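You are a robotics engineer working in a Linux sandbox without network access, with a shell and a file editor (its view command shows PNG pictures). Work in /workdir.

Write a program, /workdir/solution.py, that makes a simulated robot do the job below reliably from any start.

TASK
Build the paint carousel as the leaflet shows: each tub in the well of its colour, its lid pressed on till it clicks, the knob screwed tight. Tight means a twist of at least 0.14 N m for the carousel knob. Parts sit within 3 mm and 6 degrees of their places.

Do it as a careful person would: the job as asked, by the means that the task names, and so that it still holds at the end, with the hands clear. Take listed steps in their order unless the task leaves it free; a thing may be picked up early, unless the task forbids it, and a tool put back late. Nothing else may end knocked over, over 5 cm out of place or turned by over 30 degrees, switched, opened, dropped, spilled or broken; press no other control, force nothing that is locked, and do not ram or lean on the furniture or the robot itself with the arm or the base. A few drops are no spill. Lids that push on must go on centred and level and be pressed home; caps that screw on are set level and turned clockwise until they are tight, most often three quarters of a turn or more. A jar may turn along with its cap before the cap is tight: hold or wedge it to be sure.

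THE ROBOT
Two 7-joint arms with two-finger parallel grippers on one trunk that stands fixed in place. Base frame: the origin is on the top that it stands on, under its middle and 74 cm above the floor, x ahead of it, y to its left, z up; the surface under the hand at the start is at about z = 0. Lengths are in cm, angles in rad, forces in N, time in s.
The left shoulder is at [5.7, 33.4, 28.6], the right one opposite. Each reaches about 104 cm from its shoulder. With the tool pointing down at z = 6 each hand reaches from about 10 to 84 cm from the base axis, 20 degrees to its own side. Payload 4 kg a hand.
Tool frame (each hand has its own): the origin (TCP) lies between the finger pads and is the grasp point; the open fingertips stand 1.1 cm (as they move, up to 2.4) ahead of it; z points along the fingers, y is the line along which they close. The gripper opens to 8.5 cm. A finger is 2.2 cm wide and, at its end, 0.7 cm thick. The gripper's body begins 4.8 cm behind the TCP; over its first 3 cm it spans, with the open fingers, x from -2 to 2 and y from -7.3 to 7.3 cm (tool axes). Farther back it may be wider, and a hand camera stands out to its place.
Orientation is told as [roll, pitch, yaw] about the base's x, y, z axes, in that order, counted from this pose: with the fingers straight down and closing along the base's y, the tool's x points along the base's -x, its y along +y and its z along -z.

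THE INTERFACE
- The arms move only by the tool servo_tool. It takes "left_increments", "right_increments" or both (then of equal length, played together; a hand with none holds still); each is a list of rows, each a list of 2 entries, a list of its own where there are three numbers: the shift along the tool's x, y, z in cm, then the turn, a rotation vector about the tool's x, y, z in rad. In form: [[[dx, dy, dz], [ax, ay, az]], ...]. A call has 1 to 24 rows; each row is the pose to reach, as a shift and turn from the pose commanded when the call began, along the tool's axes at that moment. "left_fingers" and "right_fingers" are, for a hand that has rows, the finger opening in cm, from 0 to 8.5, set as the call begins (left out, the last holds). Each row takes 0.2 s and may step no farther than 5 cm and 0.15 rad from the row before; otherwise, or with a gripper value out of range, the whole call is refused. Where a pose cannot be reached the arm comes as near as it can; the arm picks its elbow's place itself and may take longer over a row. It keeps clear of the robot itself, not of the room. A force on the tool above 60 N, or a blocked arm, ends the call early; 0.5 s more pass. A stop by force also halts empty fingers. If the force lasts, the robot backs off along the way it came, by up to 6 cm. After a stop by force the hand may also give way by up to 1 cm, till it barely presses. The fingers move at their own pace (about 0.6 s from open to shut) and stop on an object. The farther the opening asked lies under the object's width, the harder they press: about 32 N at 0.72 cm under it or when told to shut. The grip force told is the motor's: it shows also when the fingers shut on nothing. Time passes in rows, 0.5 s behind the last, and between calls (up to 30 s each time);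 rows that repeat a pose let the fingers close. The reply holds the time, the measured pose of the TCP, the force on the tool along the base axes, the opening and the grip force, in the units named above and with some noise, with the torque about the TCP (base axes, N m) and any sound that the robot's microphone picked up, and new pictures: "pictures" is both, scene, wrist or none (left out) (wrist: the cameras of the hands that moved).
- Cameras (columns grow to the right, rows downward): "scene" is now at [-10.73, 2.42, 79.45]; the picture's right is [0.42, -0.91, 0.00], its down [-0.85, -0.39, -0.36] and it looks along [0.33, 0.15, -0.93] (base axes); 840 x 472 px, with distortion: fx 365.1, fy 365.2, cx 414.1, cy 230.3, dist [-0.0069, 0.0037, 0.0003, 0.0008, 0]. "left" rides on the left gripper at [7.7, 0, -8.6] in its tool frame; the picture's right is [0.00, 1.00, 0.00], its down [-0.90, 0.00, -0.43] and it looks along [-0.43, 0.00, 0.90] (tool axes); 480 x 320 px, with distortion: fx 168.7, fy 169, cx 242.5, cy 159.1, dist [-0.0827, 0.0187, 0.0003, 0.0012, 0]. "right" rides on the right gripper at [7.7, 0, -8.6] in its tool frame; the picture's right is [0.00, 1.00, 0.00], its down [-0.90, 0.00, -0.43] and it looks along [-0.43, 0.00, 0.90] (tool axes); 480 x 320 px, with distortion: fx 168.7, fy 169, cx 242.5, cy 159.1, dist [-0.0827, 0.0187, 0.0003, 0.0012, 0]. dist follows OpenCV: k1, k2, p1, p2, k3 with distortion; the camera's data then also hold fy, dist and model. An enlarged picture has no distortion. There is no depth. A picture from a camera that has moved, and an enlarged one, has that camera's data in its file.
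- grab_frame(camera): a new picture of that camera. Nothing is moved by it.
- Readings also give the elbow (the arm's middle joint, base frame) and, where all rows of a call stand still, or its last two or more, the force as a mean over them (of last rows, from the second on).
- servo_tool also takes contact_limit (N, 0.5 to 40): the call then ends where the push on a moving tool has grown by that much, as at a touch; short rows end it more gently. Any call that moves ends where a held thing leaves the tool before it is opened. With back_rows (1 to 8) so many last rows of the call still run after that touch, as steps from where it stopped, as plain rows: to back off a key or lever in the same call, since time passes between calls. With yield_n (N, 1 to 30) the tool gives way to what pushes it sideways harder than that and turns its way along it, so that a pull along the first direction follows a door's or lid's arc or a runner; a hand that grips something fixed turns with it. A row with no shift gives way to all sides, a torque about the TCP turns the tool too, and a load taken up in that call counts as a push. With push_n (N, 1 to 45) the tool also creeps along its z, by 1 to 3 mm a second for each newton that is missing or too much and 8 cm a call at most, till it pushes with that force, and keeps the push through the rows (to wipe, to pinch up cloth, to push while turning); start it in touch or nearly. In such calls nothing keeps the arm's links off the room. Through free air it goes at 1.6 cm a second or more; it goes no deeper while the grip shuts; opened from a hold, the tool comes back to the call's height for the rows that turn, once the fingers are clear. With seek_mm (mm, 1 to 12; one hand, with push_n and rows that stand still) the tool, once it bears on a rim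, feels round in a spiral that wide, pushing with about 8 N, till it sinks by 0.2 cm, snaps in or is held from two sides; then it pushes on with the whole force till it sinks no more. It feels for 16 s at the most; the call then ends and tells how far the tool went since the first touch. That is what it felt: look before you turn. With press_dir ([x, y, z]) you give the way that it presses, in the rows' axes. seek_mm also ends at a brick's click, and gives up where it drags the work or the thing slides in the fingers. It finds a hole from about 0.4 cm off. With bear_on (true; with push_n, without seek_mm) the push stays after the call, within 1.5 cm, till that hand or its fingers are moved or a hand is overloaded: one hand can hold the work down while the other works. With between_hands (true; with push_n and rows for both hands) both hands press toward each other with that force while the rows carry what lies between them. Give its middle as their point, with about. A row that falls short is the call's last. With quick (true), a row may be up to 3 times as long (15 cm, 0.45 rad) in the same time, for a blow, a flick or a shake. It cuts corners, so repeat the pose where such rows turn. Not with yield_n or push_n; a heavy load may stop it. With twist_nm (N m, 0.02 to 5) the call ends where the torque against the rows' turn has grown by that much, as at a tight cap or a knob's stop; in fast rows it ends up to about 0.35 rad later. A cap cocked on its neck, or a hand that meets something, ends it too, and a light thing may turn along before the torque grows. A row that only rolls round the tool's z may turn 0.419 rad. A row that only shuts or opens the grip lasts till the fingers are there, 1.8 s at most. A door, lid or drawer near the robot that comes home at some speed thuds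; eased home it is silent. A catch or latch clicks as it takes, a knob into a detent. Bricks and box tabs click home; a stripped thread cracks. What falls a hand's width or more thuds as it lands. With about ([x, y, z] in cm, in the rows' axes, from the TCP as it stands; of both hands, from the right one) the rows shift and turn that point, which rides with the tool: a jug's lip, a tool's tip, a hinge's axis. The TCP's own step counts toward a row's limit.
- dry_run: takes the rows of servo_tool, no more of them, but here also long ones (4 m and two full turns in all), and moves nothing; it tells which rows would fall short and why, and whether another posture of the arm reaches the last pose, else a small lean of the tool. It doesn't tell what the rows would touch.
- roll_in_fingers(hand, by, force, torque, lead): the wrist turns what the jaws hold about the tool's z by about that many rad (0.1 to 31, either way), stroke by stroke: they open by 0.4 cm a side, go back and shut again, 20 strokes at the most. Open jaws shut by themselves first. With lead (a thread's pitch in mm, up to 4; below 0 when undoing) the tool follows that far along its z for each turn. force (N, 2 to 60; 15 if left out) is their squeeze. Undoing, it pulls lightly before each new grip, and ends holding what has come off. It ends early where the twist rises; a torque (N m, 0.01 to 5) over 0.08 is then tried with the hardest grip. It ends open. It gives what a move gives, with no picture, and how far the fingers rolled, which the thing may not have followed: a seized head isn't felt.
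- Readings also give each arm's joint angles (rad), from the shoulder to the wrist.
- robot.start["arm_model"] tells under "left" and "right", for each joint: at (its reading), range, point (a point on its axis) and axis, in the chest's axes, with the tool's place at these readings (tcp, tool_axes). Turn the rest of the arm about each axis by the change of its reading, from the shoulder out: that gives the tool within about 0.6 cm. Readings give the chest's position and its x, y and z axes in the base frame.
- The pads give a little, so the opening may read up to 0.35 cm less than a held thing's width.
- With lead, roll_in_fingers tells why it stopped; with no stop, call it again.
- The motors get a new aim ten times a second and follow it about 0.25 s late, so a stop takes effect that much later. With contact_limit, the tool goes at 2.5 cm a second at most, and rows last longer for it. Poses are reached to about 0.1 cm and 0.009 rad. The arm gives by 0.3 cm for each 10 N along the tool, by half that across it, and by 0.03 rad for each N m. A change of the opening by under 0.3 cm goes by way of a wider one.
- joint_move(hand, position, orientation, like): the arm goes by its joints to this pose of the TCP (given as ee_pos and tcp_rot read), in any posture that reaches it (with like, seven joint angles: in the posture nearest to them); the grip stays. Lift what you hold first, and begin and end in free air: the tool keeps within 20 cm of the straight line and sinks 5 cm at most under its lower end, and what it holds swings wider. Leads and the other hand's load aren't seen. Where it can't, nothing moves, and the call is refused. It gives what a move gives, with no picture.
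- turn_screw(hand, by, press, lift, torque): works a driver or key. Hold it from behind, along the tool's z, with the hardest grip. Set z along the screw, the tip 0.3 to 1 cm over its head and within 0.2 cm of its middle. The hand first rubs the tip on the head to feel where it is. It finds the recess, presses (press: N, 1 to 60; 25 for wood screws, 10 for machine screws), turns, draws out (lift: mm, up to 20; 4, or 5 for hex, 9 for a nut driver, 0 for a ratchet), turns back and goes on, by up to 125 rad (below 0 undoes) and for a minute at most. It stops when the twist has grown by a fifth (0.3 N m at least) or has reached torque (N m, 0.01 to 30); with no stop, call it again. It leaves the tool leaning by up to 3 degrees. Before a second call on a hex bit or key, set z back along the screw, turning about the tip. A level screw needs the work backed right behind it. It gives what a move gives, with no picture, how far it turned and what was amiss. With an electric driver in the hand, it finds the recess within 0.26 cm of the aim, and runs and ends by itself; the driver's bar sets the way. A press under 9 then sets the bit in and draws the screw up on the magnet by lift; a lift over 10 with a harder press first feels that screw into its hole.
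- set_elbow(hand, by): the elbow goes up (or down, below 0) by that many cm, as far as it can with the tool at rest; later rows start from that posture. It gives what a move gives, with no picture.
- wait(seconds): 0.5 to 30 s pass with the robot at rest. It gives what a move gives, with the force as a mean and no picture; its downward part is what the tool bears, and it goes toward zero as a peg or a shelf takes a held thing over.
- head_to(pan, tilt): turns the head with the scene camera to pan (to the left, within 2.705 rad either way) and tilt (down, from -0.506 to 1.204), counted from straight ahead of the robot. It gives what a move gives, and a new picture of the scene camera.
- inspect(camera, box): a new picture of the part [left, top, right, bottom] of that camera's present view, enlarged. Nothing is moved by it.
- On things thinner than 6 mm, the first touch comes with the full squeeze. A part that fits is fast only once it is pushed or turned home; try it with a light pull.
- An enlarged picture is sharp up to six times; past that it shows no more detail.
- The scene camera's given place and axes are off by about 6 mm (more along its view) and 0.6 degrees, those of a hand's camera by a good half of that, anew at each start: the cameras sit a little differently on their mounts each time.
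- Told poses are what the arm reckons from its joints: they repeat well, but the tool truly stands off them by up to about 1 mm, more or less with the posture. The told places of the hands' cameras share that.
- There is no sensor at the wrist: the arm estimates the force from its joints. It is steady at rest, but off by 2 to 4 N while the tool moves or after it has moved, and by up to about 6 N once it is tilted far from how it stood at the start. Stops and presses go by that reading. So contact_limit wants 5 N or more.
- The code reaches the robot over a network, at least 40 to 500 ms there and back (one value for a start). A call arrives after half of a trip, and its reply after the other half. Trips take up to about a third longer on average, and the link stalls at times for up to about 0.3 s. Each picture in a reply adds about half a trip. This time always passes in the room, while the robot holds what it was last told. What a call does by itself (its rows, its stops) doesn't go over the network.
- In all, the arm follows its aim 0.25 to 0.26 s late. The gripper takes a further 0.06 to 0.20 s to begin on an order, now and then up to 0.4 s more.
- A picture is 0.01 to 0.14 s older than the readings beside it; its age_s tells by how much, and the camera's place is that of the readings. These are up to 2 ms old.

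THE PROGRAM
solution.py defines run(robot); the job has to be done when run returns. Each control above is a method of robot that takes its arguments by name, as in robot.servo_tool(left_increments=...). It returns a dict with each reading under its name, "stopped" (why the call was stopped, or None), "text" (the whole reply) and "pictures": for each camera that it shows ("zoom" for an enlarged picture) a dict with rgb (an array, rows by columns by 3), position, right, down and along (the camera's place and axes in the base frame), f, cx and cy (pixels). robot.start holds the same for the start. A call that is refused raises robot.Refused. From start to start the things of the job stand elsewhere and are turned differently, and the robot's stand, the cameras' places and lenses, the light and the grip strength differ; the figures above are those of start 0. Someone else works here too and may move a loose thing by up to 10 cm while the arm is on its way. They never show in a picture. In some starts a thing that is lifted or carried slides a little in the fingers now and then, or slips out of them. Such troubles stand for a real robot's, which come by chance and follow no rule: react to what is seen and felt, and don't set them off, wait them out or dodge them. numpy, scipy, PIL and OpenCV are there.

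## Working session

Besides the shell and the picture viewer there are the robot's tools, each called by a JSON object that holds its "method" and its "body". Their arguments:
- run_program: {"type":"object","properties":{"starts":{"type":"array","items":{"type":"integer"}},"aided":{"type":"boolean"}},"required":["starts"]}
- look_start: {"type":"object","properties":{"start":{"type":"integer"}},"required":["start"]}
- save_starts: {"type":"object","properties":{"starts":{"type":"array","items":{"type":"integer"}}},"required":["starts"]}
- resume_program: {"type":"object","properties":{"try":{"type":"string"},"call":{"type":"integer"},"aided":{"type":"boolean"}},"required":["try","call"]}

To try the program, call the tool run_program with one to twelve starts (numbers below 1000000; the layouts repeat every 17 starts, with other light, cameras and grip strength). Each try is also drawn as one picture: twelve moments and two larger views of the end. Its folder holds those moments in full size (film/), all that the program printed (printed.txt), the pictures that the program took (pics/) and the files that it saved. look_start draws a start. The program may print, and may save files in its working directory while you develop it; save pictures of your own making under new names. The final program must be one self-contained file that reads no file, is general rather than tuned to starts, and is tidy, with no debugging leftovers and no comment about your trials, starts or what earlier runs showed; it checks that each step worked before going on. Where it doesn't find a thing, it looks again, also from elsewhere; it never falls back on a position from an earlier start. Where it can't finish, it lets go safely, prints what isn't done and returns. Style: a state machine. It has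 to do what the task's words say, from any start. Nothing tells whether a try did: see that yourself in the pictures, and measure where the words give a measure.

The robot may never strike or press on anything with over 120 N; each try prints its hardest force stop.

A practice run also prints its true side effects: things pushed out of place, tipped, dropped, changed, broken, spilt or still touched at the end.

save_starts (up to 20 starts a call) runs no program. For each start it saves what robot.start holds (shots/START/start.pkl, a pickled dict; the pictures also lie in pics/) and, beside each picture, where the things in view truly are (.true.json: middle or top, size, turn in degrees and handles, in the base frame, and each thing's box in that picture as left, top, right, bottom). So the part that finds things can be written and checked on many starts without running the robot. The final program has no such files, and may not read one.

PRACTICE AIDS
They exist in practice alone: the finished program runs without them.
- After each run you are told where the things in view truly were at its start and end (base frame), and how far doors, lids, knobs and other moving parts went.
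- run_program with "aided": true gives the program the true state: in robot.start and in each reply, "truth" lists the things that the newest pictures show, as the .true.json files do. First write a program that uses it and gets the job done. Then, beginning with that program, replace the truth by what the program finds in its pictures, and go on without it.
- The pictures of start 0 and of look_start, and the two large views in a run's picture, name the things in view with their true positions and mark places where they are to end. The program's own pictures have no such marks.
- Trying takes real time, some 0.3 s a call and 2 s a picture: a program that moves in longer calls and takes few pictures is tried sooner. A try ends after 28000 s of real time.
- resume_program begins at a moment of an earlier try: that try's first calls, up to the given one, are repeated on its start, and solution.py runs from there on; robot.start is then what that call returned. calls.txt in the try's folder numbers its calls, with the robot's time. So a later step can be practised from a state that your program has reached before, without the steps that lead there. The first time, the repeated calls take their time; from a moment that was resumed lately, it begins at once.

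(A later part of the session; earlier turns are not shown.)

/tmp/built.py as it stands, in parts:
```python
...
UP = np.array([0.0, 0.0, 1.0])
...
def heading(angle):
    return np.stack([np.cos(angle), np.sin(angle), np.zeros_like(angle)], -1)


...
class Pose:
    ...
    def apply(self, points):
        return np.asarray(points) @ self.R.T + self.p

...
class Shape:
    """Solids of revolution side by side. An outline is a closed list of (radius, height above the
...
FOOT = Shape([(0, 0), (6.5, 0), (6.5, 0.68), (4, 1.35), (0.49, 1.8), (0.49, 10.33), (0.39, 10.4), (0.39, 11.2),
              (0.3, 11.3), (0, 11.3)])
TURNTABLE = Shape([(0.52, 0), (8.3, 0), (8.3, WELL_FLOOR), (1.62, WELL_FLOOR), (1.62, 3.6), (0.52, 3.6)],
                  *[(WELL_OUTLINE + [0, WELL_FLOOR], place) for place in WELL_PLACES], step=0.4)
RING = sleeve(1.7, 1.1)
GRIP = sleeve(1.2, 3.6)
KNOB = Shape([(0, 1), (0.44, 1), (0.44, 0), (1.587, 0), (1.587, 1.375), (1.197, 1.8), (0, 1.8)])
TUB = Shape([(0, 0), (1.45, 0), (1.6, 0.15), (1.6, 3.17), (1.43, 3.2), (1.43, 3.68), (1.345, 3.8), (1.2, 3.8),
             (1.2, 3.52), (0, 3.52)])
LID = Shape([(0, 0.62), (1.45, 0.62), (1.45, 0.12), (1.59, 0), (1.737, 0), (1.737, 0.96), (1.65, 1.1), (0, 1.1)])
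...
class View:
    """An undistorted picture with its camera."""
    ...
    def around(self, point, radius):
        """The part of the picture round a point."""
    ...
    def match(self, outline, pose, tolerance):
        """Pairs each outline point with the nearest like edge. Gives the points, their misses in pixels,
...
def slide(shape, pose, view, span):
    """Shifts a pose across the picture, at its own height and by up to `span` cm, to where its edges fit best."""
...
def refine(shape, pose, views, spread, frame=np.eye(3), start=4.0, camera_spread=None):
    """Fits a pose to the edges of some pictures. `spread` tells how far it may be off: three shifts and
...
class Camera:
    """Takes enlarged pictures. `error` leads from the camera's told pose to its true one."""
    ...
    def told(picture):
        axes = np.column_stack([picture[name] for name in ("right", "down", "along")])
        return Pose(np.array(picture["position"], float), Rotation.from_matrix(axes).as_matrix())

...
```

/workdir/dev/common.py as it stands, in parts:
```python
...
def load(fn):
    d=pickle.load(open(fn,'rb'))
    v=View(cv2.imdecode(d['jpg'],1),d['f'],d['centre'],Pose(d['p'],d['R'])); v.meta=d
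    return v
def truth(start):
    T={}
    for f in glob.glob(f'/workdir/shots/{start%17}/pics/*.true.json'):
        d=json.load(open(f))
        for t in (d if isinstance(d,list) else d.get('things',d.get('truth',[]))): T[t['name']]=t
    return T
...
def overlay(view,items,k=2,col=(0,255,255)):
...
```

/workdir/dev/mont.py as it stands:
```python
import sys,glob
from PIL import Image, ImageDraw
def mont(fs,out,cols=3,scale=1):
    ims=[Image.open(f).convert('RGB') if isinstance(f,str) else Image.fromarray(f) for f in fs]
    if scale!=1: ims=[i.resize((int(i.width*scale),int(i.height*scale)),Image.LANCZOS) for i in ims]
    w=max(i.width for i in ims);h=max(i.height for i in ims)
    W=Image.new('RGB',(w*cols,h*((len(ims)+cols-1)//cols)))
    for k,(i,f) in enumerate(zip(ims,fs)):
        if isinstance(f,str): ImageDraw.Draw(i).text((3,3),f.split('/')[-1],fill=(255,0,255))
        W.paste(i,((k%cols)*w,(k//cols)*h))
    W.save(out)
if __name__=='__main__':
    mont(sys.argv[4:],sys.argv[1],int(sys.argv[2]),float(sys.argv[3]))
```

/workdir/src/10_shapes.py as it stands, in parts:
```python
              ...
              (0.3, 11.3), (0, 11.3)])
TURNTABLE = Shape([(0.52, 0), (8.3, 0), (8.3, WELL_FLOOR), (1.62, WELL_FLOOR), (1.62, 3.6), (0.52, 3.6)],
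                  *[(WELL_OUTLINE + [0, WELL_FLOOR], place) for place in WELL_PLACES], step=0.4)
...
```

View /workdir/pics/a.png

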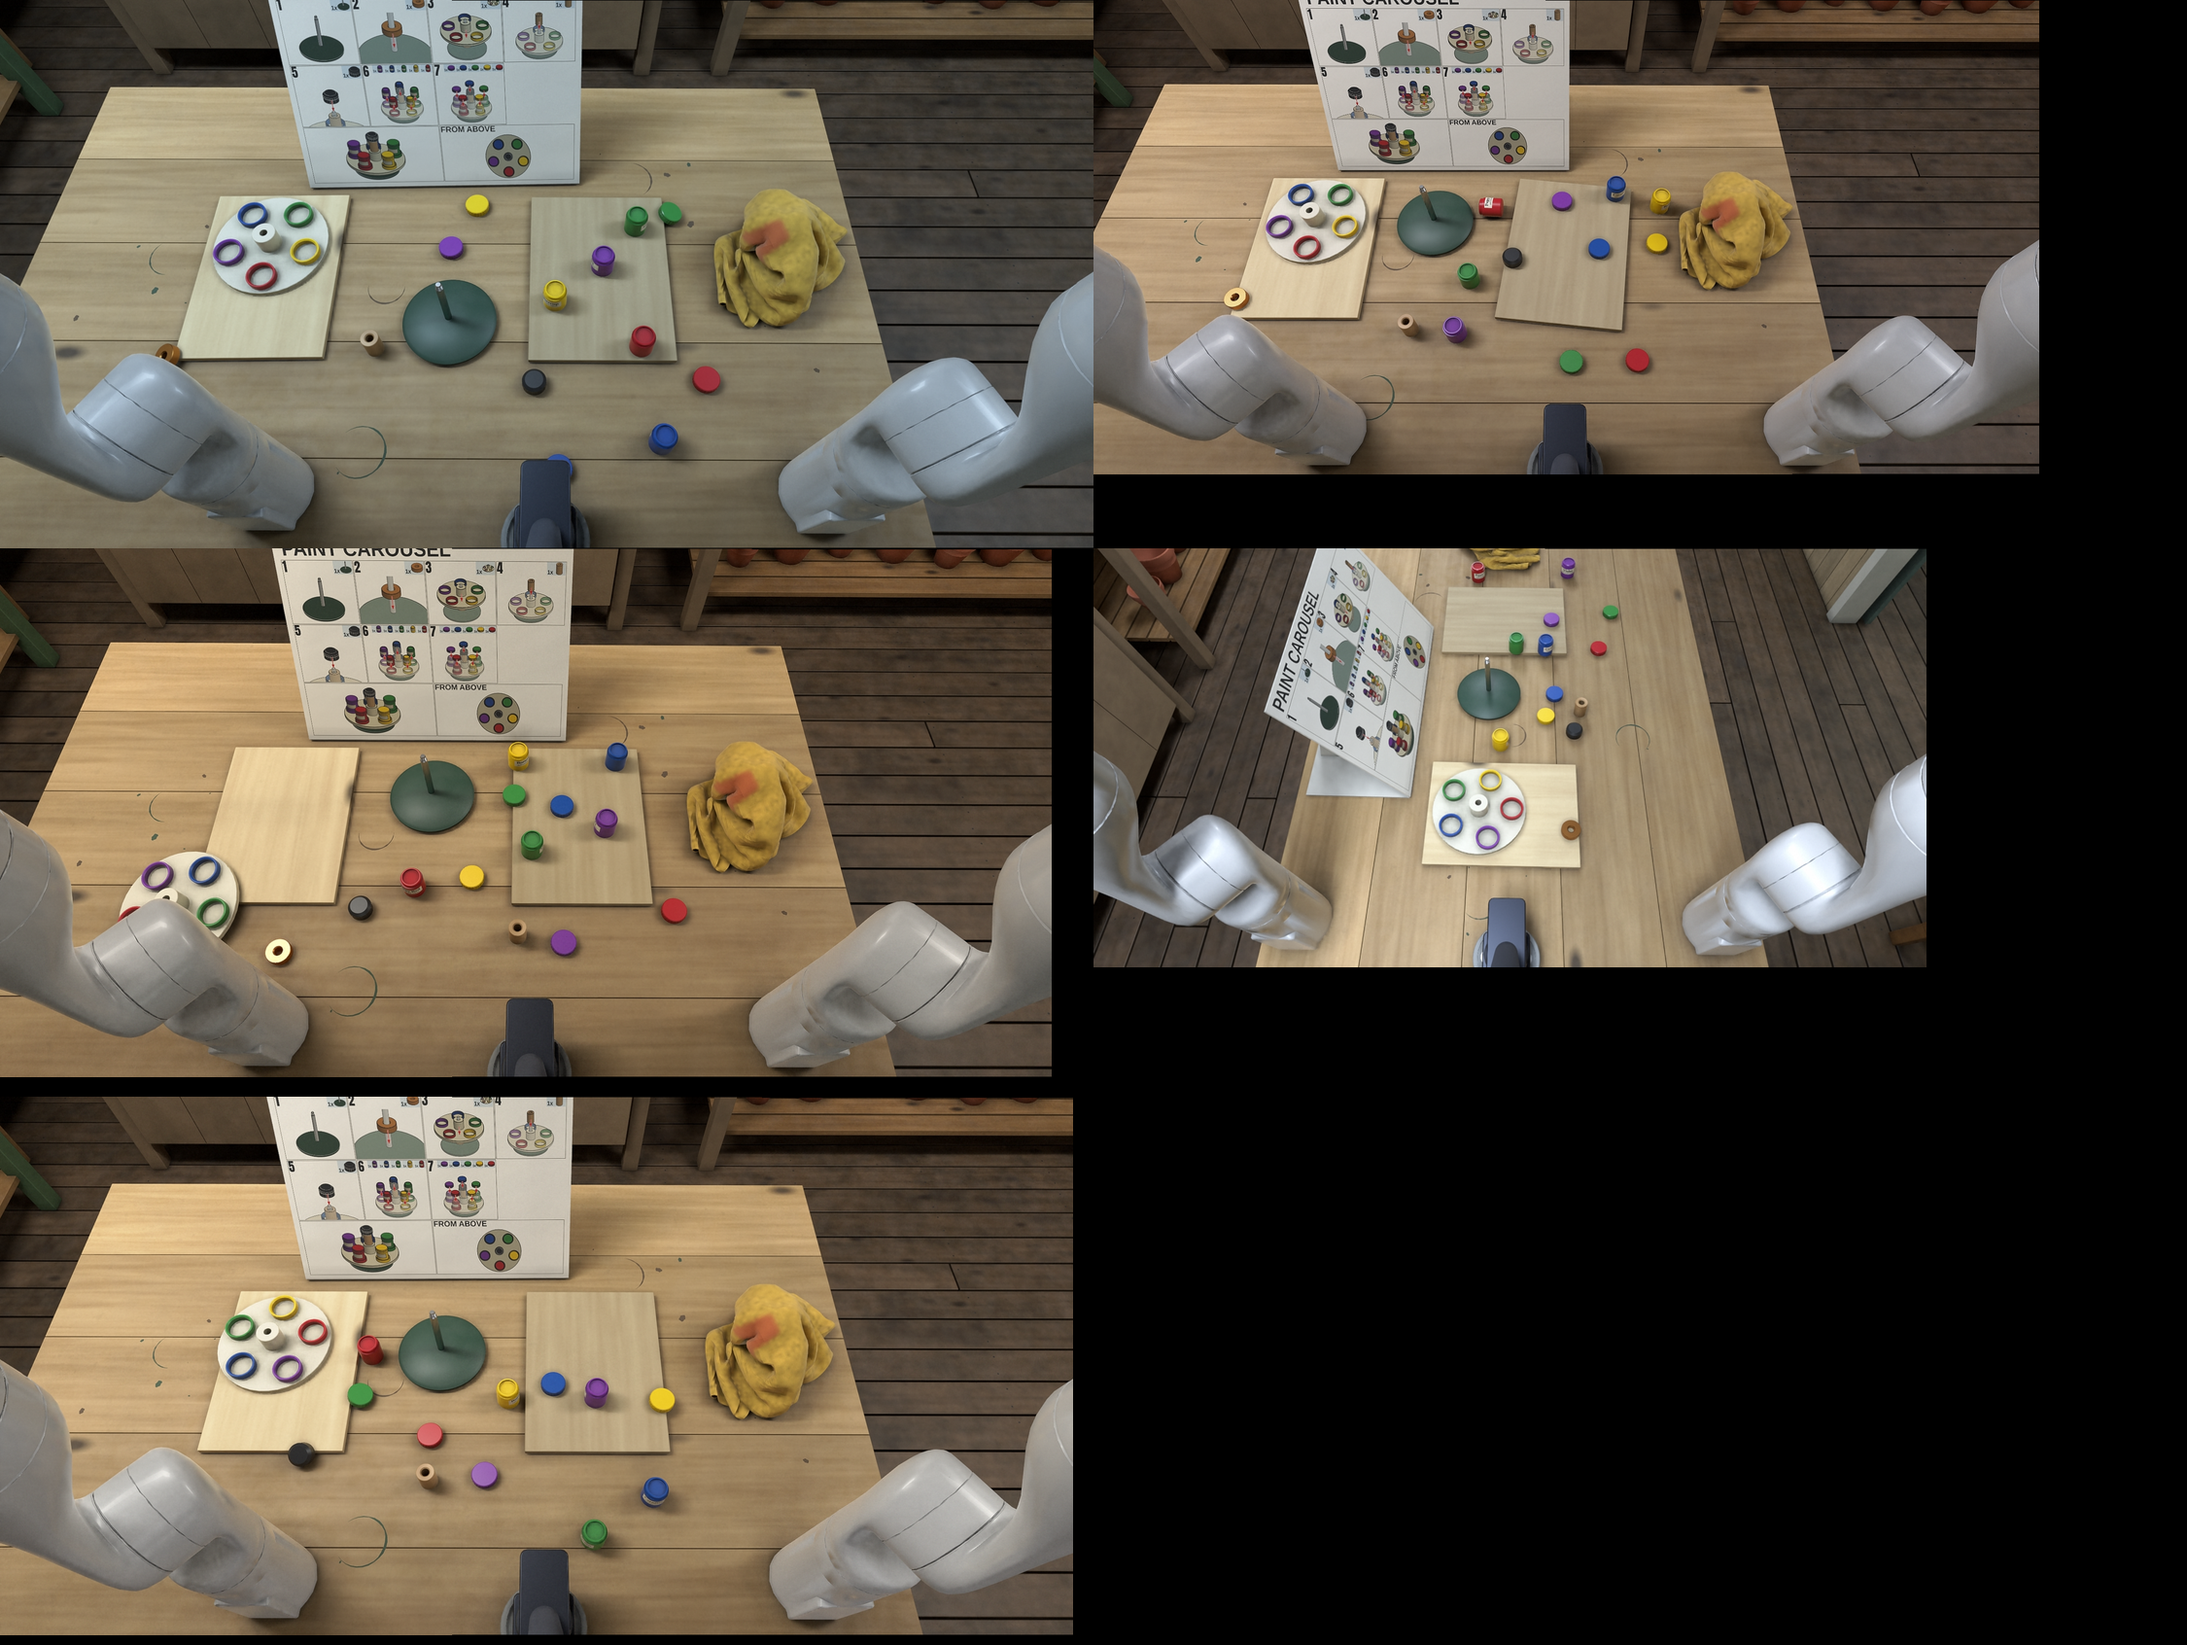

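View /workdir/pics/b.png

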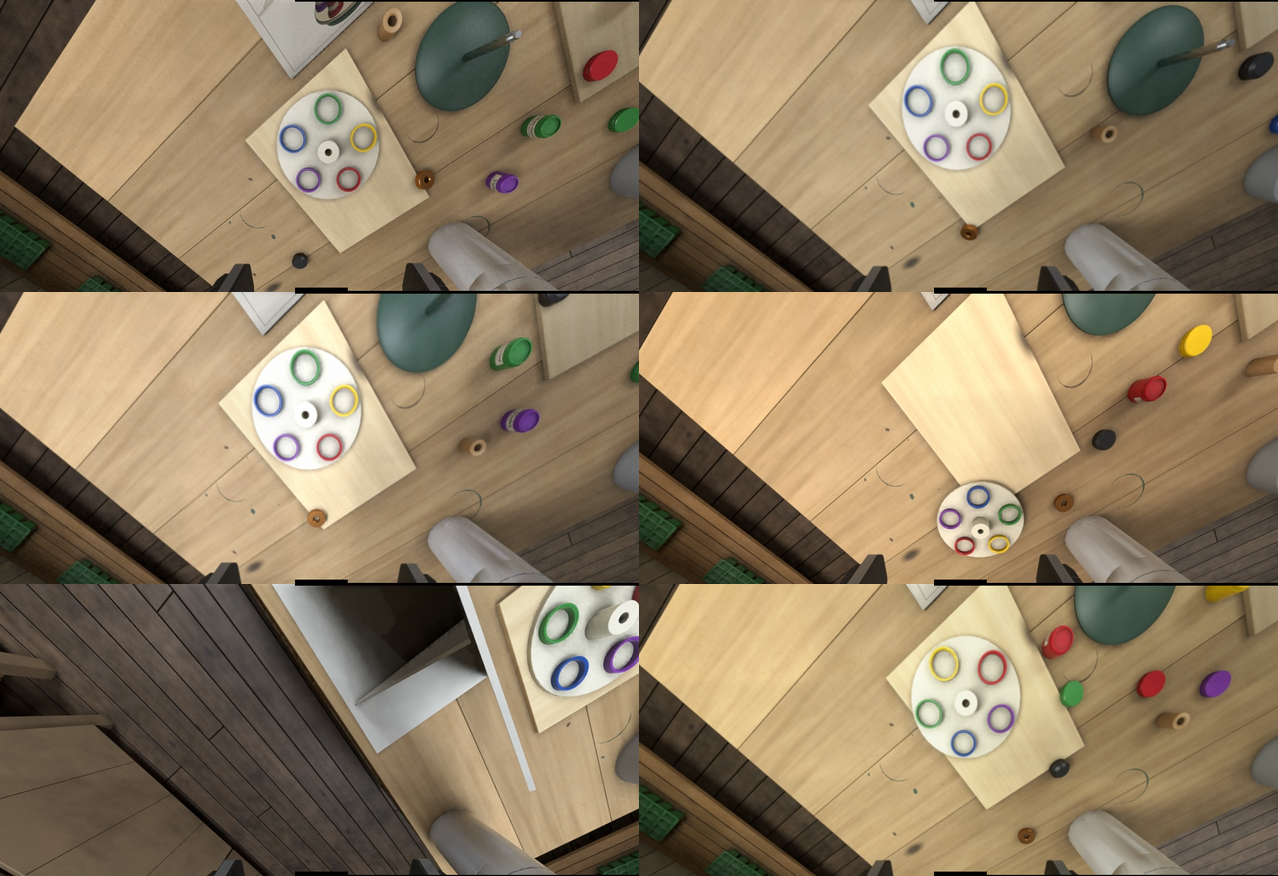

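View /workdir/pics/c.png

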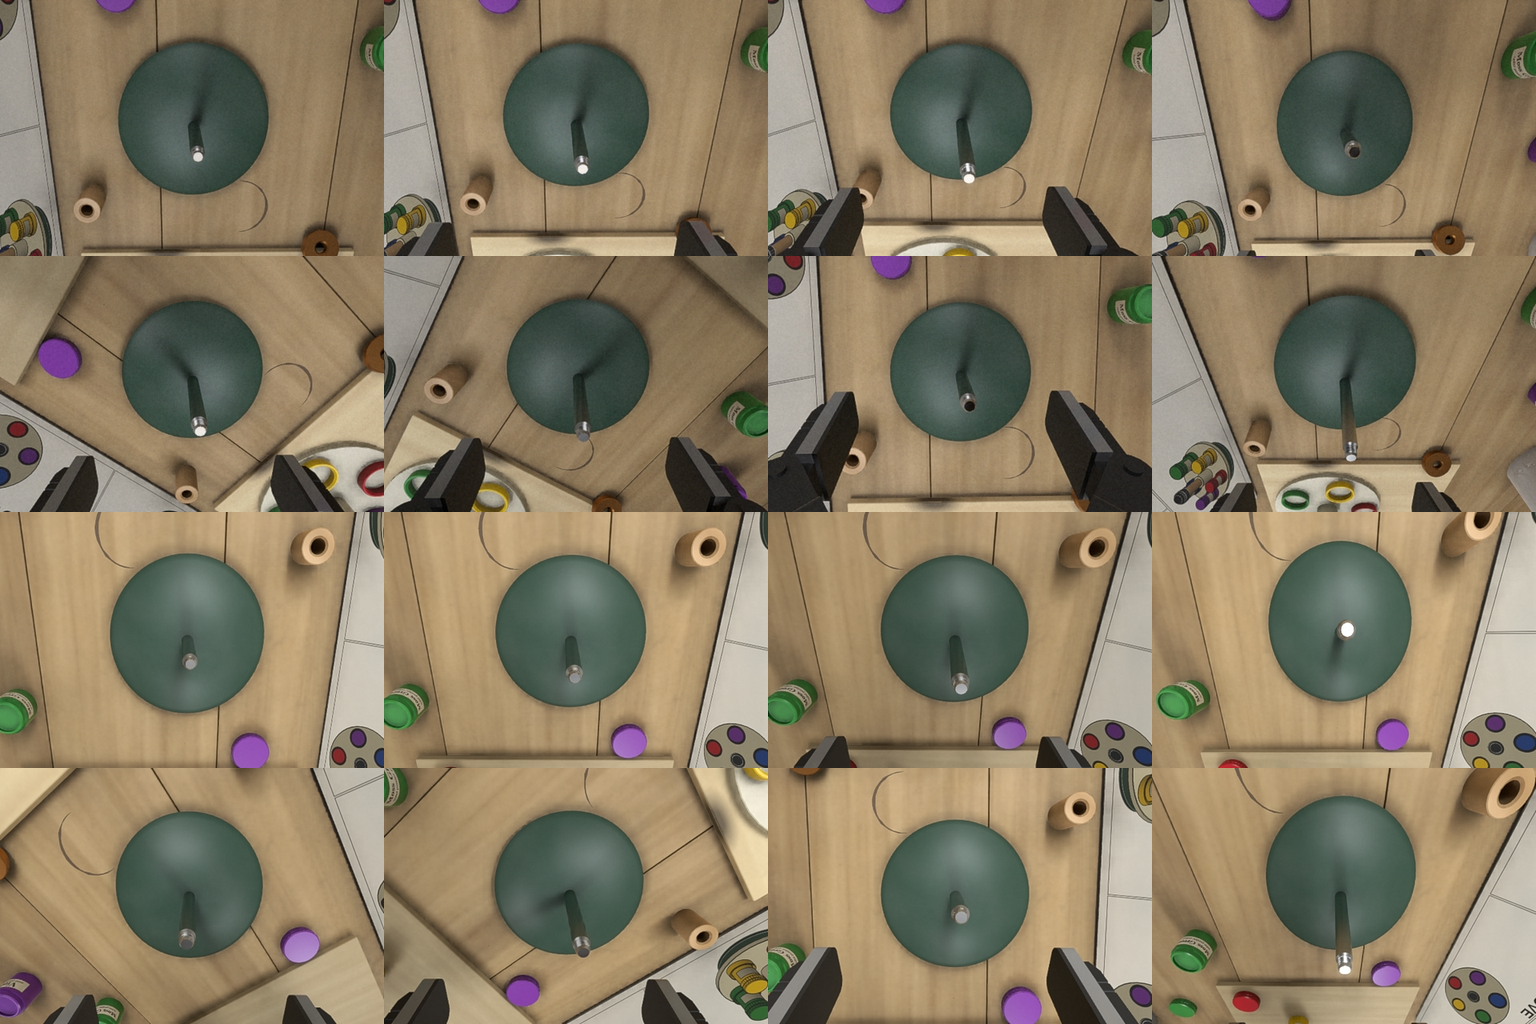

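```bash
cd /workdir/dev && cat > cal1.py <<'EOF'
from common import *
np.set_printoptions(precision=3,suppress=True,linewidth=150)
DISC=Shape([(0,0),(6.5,0),(6.5,.68),(0,.68)])
ims=[]
for s in (17,19,21,24,25,27):
    F=np.array(truth(s)['carousel foot']['centre'])*[1,1,0]
    for a in ('left','right'):
        vs=[load(f) for f in sorted(glob.glob(f'/workdir/runs/011_start{s}/cal_{a}*.pkl'))]
        pose=Pose(F+DISC.half*UP)
        fit=refine(DISC,pose,vs,[1,1,1e-4,1e-5,1e-5,1e-5],start=10,camera_spread=[.3]*3+[.008]*3)
        print(s,a,fit.pose.p-F,round(fit.support,2),fit.camera_error.p,Rotation.from_matrix(fit.camera_error.R).as_rotvec()*1000)
        if s in(17,21) :
            P=Pose(fit.pose.p*[1,1,0]+FOOT.half*UP)
            for v in (vs[2],vs[-1]):
                w=v.around(P.p*[1,1,0]+10.5*UP,1.0); ims.append(overlay(w,[(FOOT,P)],5))
mont(ims,'/workdir/pics/a.png',4)
EOF
python cal1.py
```

```text
17 left [0.026 0.085 0.34 ] 0.91 [-0.186  0.058 -0.377] [-4.931  1.9    3.072]
17 right [-0.01  -0.024  0.34 ] 0.95 [ 0.067 -0.278  0.83 ] [ 1.41   4.271 -2.755]
19 left [-0.009  0.124  0.34 ] 0.88 [-0.053 -0.12  -0.614] [-5.704  2.851  1.483]
19 right [-0.02  -0.076  0.34 ] 0.92 [ 0.133 -0.228 -0.213] [-0.106  0.302  2.471]
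21 left [-0.15  -0.016  0.34 ] 0.86 [ 0.301 -0.298  0.172] [-7.417 -2.638 -5.908]
21 right [-0.042  0.096  0.34 ] 0.93 [-0.417  0.017  0.646] [-2.074  8.94  -0.435]
24 left [-0.07   0.106  0.34 ] 0.93 [ 0.068  0.194 -0.317] [1.581 2.768 0.386]
24 right [ 0.215 -0.01   0.34 ] 0.94 [ 0.394 -0.07  -0.64 ] [-6.782 -4.446  5.278]
25 left [0.247 0.086 0.34 ] 0.87 [-0.123 -0.351  0.688] [1.527 0.138 2.503]
25 right [ 0.04  -0.201  0.34 ] 0.88 [ 0.063  0.056 -0.106] [2.6   4.16  4.941]
27 left [-0.16  -0.135  0.34 ] 0.91 [-0.275 -0.594 -0.407] [-2.906 -1.097  0.18 ]
27 right [-0.066  0.037  0.34 ] 0.93 [ 0.109 -0.177 -0.121] [ 3.063 -3.798 -3.519]
```

View /workdir/pics/a.png

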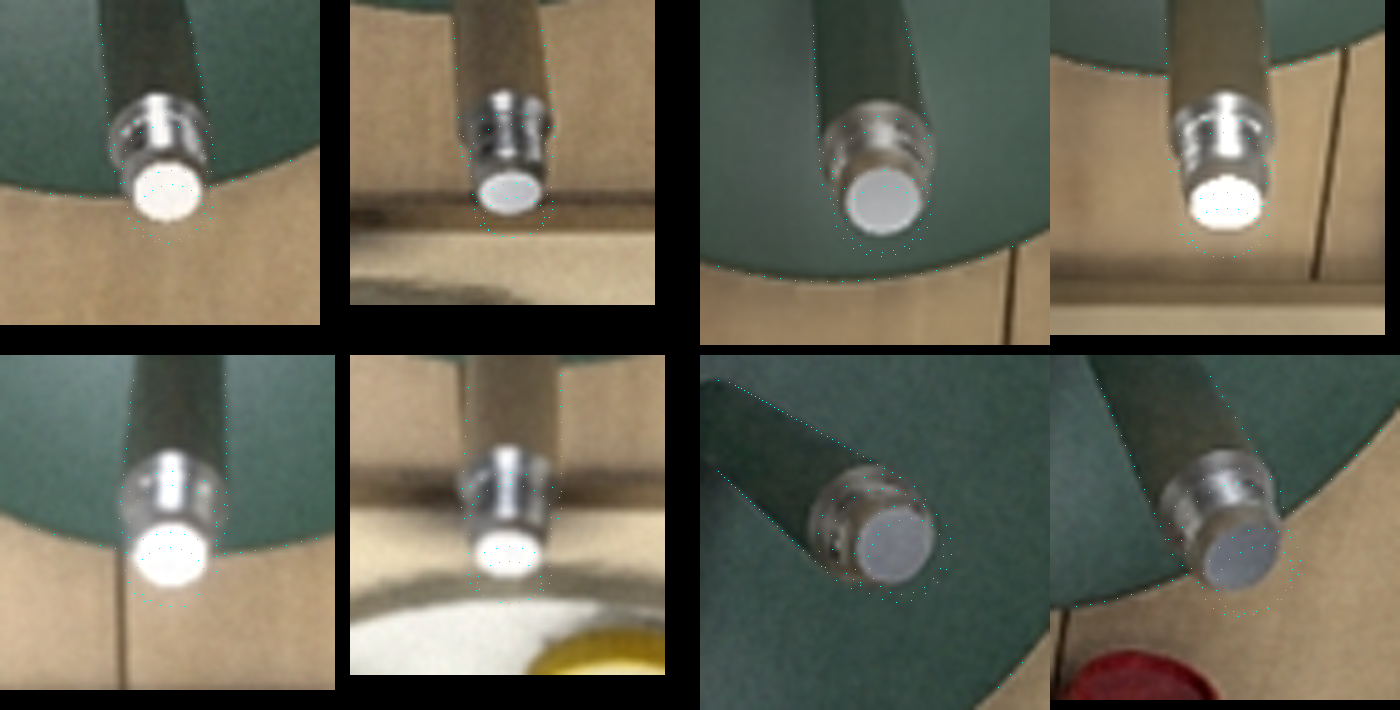

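```bash
cd /workdir/dev && cat > cal2.py <<'EOF'
from common import *
np.set_printoptions(precision=3,suppress=True,linewidth=170)
D={(s,a):[load(f) for f in sorted(glob.glob(f'/workdir/runs/011_start{s}/cal_{a}*.pkl'))] for s in (17,19,21,24,25,27) for a in ('left','right')}
def reset(vs):
    for v in vs: v.camera=Pose(v.meta['p'],v.meta['R'])
def circ(r,z):
    a=np.linspace(0,2*np.pi,60,endpoint=False); return r*heading(a)+z*UP,heading(a+np.pi/2)
def run(R,h,show=False):
    DISC=Shape([(0,0),(R,0),(R,h),(0,h)]); sup=[];P={};ez=[]
    for (s,a),vs in D.items():
        reset(vs); F=np.array(truth(s)['carousel foot']['centre'])*[1,1,0]
        fit=refine(DISC,Pose(F+DISC.half*UP),vs,[1,1,1e-4,1e-5,1e-5,1e-5],start=10,camera_spread=[.3,.3,.5]+[.008]*3)
        sup.append(fit.support);P[s,a]=Pose(fit.pose.p*[1,1,0]); ez.append(fit.camera_error.p)
    zs=np.arange(10.8,11.3,.02); best=[]
    for k,vs in D.items():
        sc=np.array([[np.mean([v.match(circ(r,z),P[k],.7)[3].mean() for v in vs[1:]]) for z in zs] for r in (.3,.32,.34)])
        i,j=np.unravel_index(sc.argmax(),sc.shape); best.append((zs[j],(.3,.32,.34)[i],sc.max()))
    print(R,h,round(np.mean(sup),4),np.mean(ez,0),'top',np.mean(best,0),np.std(best,0))
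    return P
for h in (.5,.6,.7,.8): run(6.5,h)
for R in (6.46,6.48): run(R,.6)
P=run(6.5,.6)
zs=np.arange(9.6,11.3,.1); rs=np.arange(.26,.58,.03)
print('     ',rs)
for z in zs: print(round(z,1),np.array([np.mean([v.match(circ(r,z),P[k],.7)[3].mean() for k,vs in D.items() for v in vs[2:]]) for r in rs]))
EOF
time python cal2.py
```

```text
6.5 0.5 0.8693 [ 0.008 -0.232  0.106] top [10.805  0.303  0.621] [0.009 0.007 0.055]
6.5 0.6 0.8956 [ 0.007 -0.186  0.024] top [10.887  0.303  0.674] [0.017 0.007 0.069]
6.5 0.7 0.911 [ 0.006 -0.14  -0.053] top [10.977  0.303  0.713] [0.018 0.007 0.08 ]
6.5 0.8 0.9104 [ 0.005 -0.094 -0.129] top [11.063  0.305  0.72 ] [0.018 0.009 0.076]
6.46 0.6 0.8591 [ 0.011 -0.202  0.164] top [10.828  0.303  0.62 ] [0.019 0.007 0.059]
6.48 0.6 0.8798 [ 0.009 -0.194  0.093] top [10.857  0.303  0.652] [0.018 0.007 0.063]
6.5 0.6 0.8956 [ 0.007 -0.186  0.024] top [10.887  0.303  0.674] [0.017 0.007 0.069]
      [0.26 0.29 0.32 0.35 0.38 0.41 0.44 0.47 0.5  0.53 0.56]
9.6 [0.139 0.164 0.182 0.18  0.162 0.151 0.168 0.206 0.218 0.174 0.107]
9.7 [0.135 0.131 0.147 0.177 0.201 0.203 0.211 0.242 0.251 0.198 0.118]
9.8 [0.131 0.126 0.129 0.14  0.168 0.211 0.262 0.31  0.311 0.238 0.133]
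9.9 [0.124 0.116 0.113 0.116 0.124 0.158 0.245 0.359 0.395 0.296 0.153]
10.0 [0.119 0.111 0.104 0.1   0.105 0.133 0.205 0.31  0.371 0.326 0.21 ]
10.1 [0.109 0.108 0.104 0.1   0.106 0.138 0.192 0.242 0.268 0.262 0.224]
10.2 [0.098 0.105 0.11  0.115 0.129 0.158 0.184 0.191 0.19  0.181 0.164]
10.3 [0.106 0.119 0.134 0.145 0.155 0.166 0.161 0.148 0.142 0.133 0.121]
10.4 [0.143 0.153 0.161 0.16  0.156 0.157 0.147 0.132 0.126 0.125 0.122]
10.5 [0.164 0.198 0.206 0.186 0.169 0.163 0.153 0.145 0.143 0.134 0.107]
10.6 [0.185 0.245 0.265 0.239 0.216 0.209 0.19  0.152 0.115 0.084 0.063]
10.7 [0.257 0.318 0.339 0.316 0.288 0.238 0.16  0.098 0.071 0.067 0.065]
10.8 [0.377 0.506 0.501 0.367 0.22  0.144 0.118 0.099 0.076 0.057 0.045]
10.9 [0.433 0.613 0.586 0.374 0.171 0.074 0.053 0.062 0.068 0.061 0.048]
11.0 [0.341 0.372 0.376 0.331 0.239 0.131 0.063 0.044 0.051 0.061 0.062]
11.1 [0.169 0.181 0.189 0.184 0.181 0.168 0.134 0.096 0.071 0.059 0.054]
11.2 [0.099 0.11  0.113 0.104 0.093 0.094 0.103 0.104 0.093 0.078 0.065]
11.3 [0.072 0.077 0.08  0.077 0.065 0.054 0.057 0.067 0.078 0.083 0.075]
real	0m14.106s
user	0m18.142s
sys	0m0.300s
```

```bash
cd /workdir && python - <<'EOF'
import re
p='src/10_shapes.py'; s=open(p).read()
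a=s.index('FOOT = '); b=s.index('TURNTABLE = ')
s=s[:a]+'''FOOT = Shape([(0, 0), (6.5, 0), (6.5, 0.74), (4, 1.35), (0.49, 1.8), (0.49, 10.05), (0.39, 10.15), (0.39, 10.93),
              (0.305, 11.02), (0, 11.02)])
'''+s[b:]
open(p,'w').write(s)
EOF
cd dev && cat > cal3.py <<'EOF'
from common import *
np.set_printoptions(precision=3,suppress=True,linewidth=170)
D={(s,a):{int(f[-5]):load(f) for f in sorted(glob.glob(f'/workdir/runs/011_start{s}/cal_{a}*.pkl'))} for s in (17,19,21,24,25,27) for a in ('left','right')}
def cal(s,vs):
    for v in vs: v.camera=Pose(v.meta['p'],v.meta['R'])
    F=np.array(truth(s)['carousel foot']['centre'])*[1,1,0]
    g=slide(FOOT,Pose(F+[1,-1,FOOT.half]),vs[0],3).pose
    return refine(FOOT,g,vs,[1,1,1e-4,1e-5,1e-5,1e-5],start=12,camera_spread=[.3,.3,.5]+[.008]*3),F
ref={}
for k,vs in D.items():
    ref[k],F=cal(k[0],list(vs.values())); print(k,ref[k].pose.p-F,round(ref[k].support,2),ref[k].camera_error.p)
q=np.array([[0,2.4,12.9],[0,-1,20]])
for sub in [(1,2,3,5,6),(1,2,4,5),(0,2,5),(0,2,3,5),(0,2,5,6,7),(1,2,4,5,6),(2,4,5,6,7),(0,2,4,5,7),(0,1,2,3)]:
    e=[];ef=[]
    for k,vs in D.items():
        f,_=cal(k[0],[vs[i] for i in sub if i in vs]); e.append(f.camera_error.apply(q)-ref[k].camera_error.apply(q)); ef.append(f.pose.p-ref[k].pose.p)
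    e=np.array(e); print(sub,np.sqrt((e**2).mean(0)).ravel(),abs(e).max().round(3),np.std(ef,0)[:2])
EOF
time python cal3.py
```

```text
(17, 'left') [0.034 0.099 5.51 ] 0.83 [-0.187  0.111 -0.423]
(17, 'right') [-0.004 -0.026  5.51 ] 0.82 [ 0.067 -0.23   0.786]
(19, 'left') [0.002 0.129 5.51 ] 0.8 [-0.044 -0.071 -0.665]
(19, 'right') [-0.017 -0.081  5.51 ] 0.83 [ 0.14  -0.187 -0.26 ]
(21, 'left') [-0.147 -0.014  5.51 ] 0.79 [ 0.312 -0.243  0.125]
(21, 'right') [-0.047  0.096  5.51 ] 0.81 [-0.392  0.08   0.596]
(24, 'left') [-0.072  0.109  5.51 ] 0.83 [ 0.086  0.241 -0.369]
(24, 'right') [ 0.206 -0.007  5.51 ] 0.82 [ 0.416 -0.015 -0.689]
(25, 'left') [0.24  0.081 5.51 ] 0.79 [-0.134 -0.303  0.626]
(25, 'right') [ 0.052 -0.185  5.51 ] 0.77 [ 0.047  0.071 -0.161]
(27, 'left') [-0.16  -0.118  5.51 ] 0.82 [-0.252 -0.552 -0.449]
(27, 'right') [-0.066  0.038  5.51 ] 0.82 [ 0.088 -0.135 -0.166]
(1, 2, 3, 5, 6) [0.021 0.016 0.01  0.018 0.016 0.008] 0.037 [0.014 0.02 ]
(1, 2, 4, 5) [0.014 0.013 0.02  0.01  0.003 0.017] 0.044 [0.011 0.009]
(0, 2, 5) [0.028 0.021 0.019 0.027 0.018 0.018] 0.054 [0.026 0.017]
(0, 2, 3, 5) [0.016 0.019 0.015 0.015 0.018 0.015] 0.042 [0.014 0.016]
(0, 2, 5, 6, 7) [0.02  0.017 0.016 0.019 0.015 0.014] 0.044 [0.02  0.015]
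(1, 2, 4, 5, 6) [0.006 0.014 0.014 0.004 0.005 0.011] 0.025 [0.004 0.003]
(2, 4, 5, 6, 7) [0.012 0.014 0.015 0.009 0.006 0.012] 0.047 [0.009 0.005]
(0, 2, 4, 5, 7) [0.021 0.013 0.009 0.019 0.007 0.008] 0.072 [0.016 0.013]
(0, 1, 2, 3) [0.229 0.184 0.092 0.228 0.184 0.093] 0.531 [0.216 0.195]
real	0m9.540s
user	0m14.793s
sys	0m0.553s
```

```bash
cd /workdir/dev && cat >> common.py <<'EOF'
def shape_of(n):
    for k,s in (('foot',FOOT),('turntable',TURNTABLE),('ring',RING),('grip',GRIP),('knob',KNOB),('lid',LID),('tub',TUB)):
        if k in n: return s
def shot(s,cam):
    p=pickle.load(open(f'/workdir/shots/{s}/start.pkl','rb'))['pictures'][cam]
    K=np.array([[p['f'],0,p['cx']-.5],[0,p['fy'],p['cy']-.5],[0,0,1]])
    return View(cv2.undistort(p['rgb'],K,np.array(p['dist'],float)),p['f'],K[:2,2],Camera.told(p))
EOF
sed -i "s/T\[t\['name'\]\]=t/T.update({t['name']:t} if 'size' in t or t['name'] not in T else {})/" common.py
cat > col1.py <<'EOF'
from common import *
np.set_printoptions(precision=2,suppress=True,linewidth=170)
A={}
for s in range(17):
  for cam in ('scene','left','right'):
    rgb=pickle.load(open(f'/workdir/shots/{s}/start.pkl','rb'))['pictures'][cam]['rgb']
    hsv=cv2.cvtColor(rgb.astype(np.float32)/255,cv2.COLOR_RGB2HSV)
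    wood=(hsv[...,0]>15)&(hsv[...,0]<60)&(hsv[...,2]>np.percentile(hsv[...,2],50))&(hsv[...,1]>.15)
    w=np.median(rgb[wood],0); A.setdefault('wood',[]).append(np.r_[np.median(hsv[wood],0),w/w[1]])
    bal=cv2.cvtColor((rgb*np.array([180,150,108])/w/255).astype(np.float32),cv2.COLOR_RGB2HSV)
    for t in json.load(open(glob.glob(f'/workdir/shots/{s}/pics/*{cam}*.true.json')[0]))['things']:
        if 'size' not in t or 'box' not in t: continue
        l,tp,r,b=t['box']; u,v=(l+r)//2,(tp+b)//2; k=max(1,(r-l)//4)
        if min(l,tp)<5 or r>rgb.shape[1]-5 or b>rgb.shape[0]-5: continue
        o=[]
        for im in (hsv,bal):
            p=im[v-k:v+k+1,u-k:u+k+1].reshape(-1,3).copy(); p[:,0]=(p[:,0]+30)%360-30; o+=list(np.median(p,0))
        A.setdefault(t['name'],[]).append(o)
for n,v in sorted(A.items()):
    v=np.array(v); print(f'{n:20s}{len(v):3d}',*[np.percentile(v[:,i],[5,50,95]).round(0 if i%3==0 and (n!='wood' or i==0) else 2) for i in range(6)])
EOF
python col1.py
```

```text
bearing ring         30 [29. 32. 58.] [0.08 0.55 0.66] [0.46 0.74 1.  ] [28. 31. 50.] [0.12 0.61 0.68] [0.49 0.78 1.06]
blue paint tub       43 [221. 222. 224.] [0.54 0.62 0.67] [0.38 0.54 0.66] [221. 222. 223.] [0.46 0.59 0.62] [0.39 0.52 0.62]
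blue tub lid         47 [219. 220. 224.] [0.37 0.66 0.77] [0.55 0.69 0.83] [218. 220. 225.] [0.31 0.63 0.73] [0.55 0.66 0.83]
carousel foot        45 [127. 150. 174.] [0.14 0.19 0.24] [0.34 0.38 0.49] [117. 130. 140.] [0.13 0.16 0.19] [0.35 0.41 0.47]
carousel knob        33 [ 24. 203. 240.] [0.01 0.06 0.15] [0.2  0.32 0.64] [27. 33. 53.] [0.03 0.05 0.1 ] [0.21 0.29 0.66]
carousel leaflet     12 [ 31.  44. 114.] [0.04 0.07 0.12] [0.53 0.73 0.87] [37. 40. 42.] [0.1  0.15 0.17] [0.5  0.73 0.91]
carousel turntable   35 [ 40.  50. 144.] [0.03 0.09 0.15] [0.8  0.87 1.  ] [39. 42. 46.] [0.12 0.16 0.18] [0.83 0.89 0.99]
carrying grip        34 [29. 32. 35.] [0.31 0.44 0.58] [0.42 0.57 0.66] [30. 31. 33.] [0.39 0.48 0.59] [0.47 0.56 0.73]
green paint tub      33 [110. 121. 132.] [0.41 0.47 0.51] [0.36 0.52 0.62] [105. 117. 120.] [0.42 0.47 0.52] [0.34 0.53 0.61]
green tub lid        43 [113. 122. 139.] [0.25 0.5  0.54] [0.48 0.61 0.78] [110. 119. 122.] [0.22 0.49 0.53] [0.49 0.61 0.85]
paint tub board      10 [37. 40. 49.] [0.19 0.27 0.33] [0.59 0.73 0.84] [36. 38. 39.] [0.31 0.33 0.34] [0.61 0.72 0.84]
purple paint tub     41 [270. 280. 288.] [0.42 0.53 0.57] [0.4  0.54 0.67] [281. 286. 290.] [0.39 0.52 0.55] [0.42 0.53 0.65]
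purple tub lid       42 [267. 279. 288.] [0.3  0.55 0.62] [0.58 0.7  0.9 ] [282. 286. 290.] [0.28 0.55 0.6 ] [0.58 0.67 0.84]
red paint tub        47 [-4. -1.  4.] [0.5  0.67 0.71] [0.45 0.59 0.77] [-1.  1.  5.] [0.52 0.69 0.73] [0.49 0.62 0.79]
red tub lid          44 [-6. -3.  0.] [0.41 0.73 0.79] [0.58 0.71 0.86] [-3. -2.  1.] [0.44 0.74 0.8 ] [0.64 0.76 0.88]
wood                 51 [33. 36. 40.] [0.27 0.36 0.41] [0.58 0.67 0.79] [1.09 1.17 1.2 ] [1. 1. 1.] [0.71 0.75 0.8 ]
yellow paint tub     45 [44. 48. 51.] [0.67 0.77 0.83] [0.62 0.82 0.99] [44. 46. 48.] [0.71 0.78 0.83] [0.66 0.87 1.01]
yellow tub lid       49 [47. 52. 59.] [0.39 0.74 0.86] [0.78 0.94 1.  ] [45. 49. 57.] [0.43 0.77 0.87] [0.82 0.99 1.09]
```

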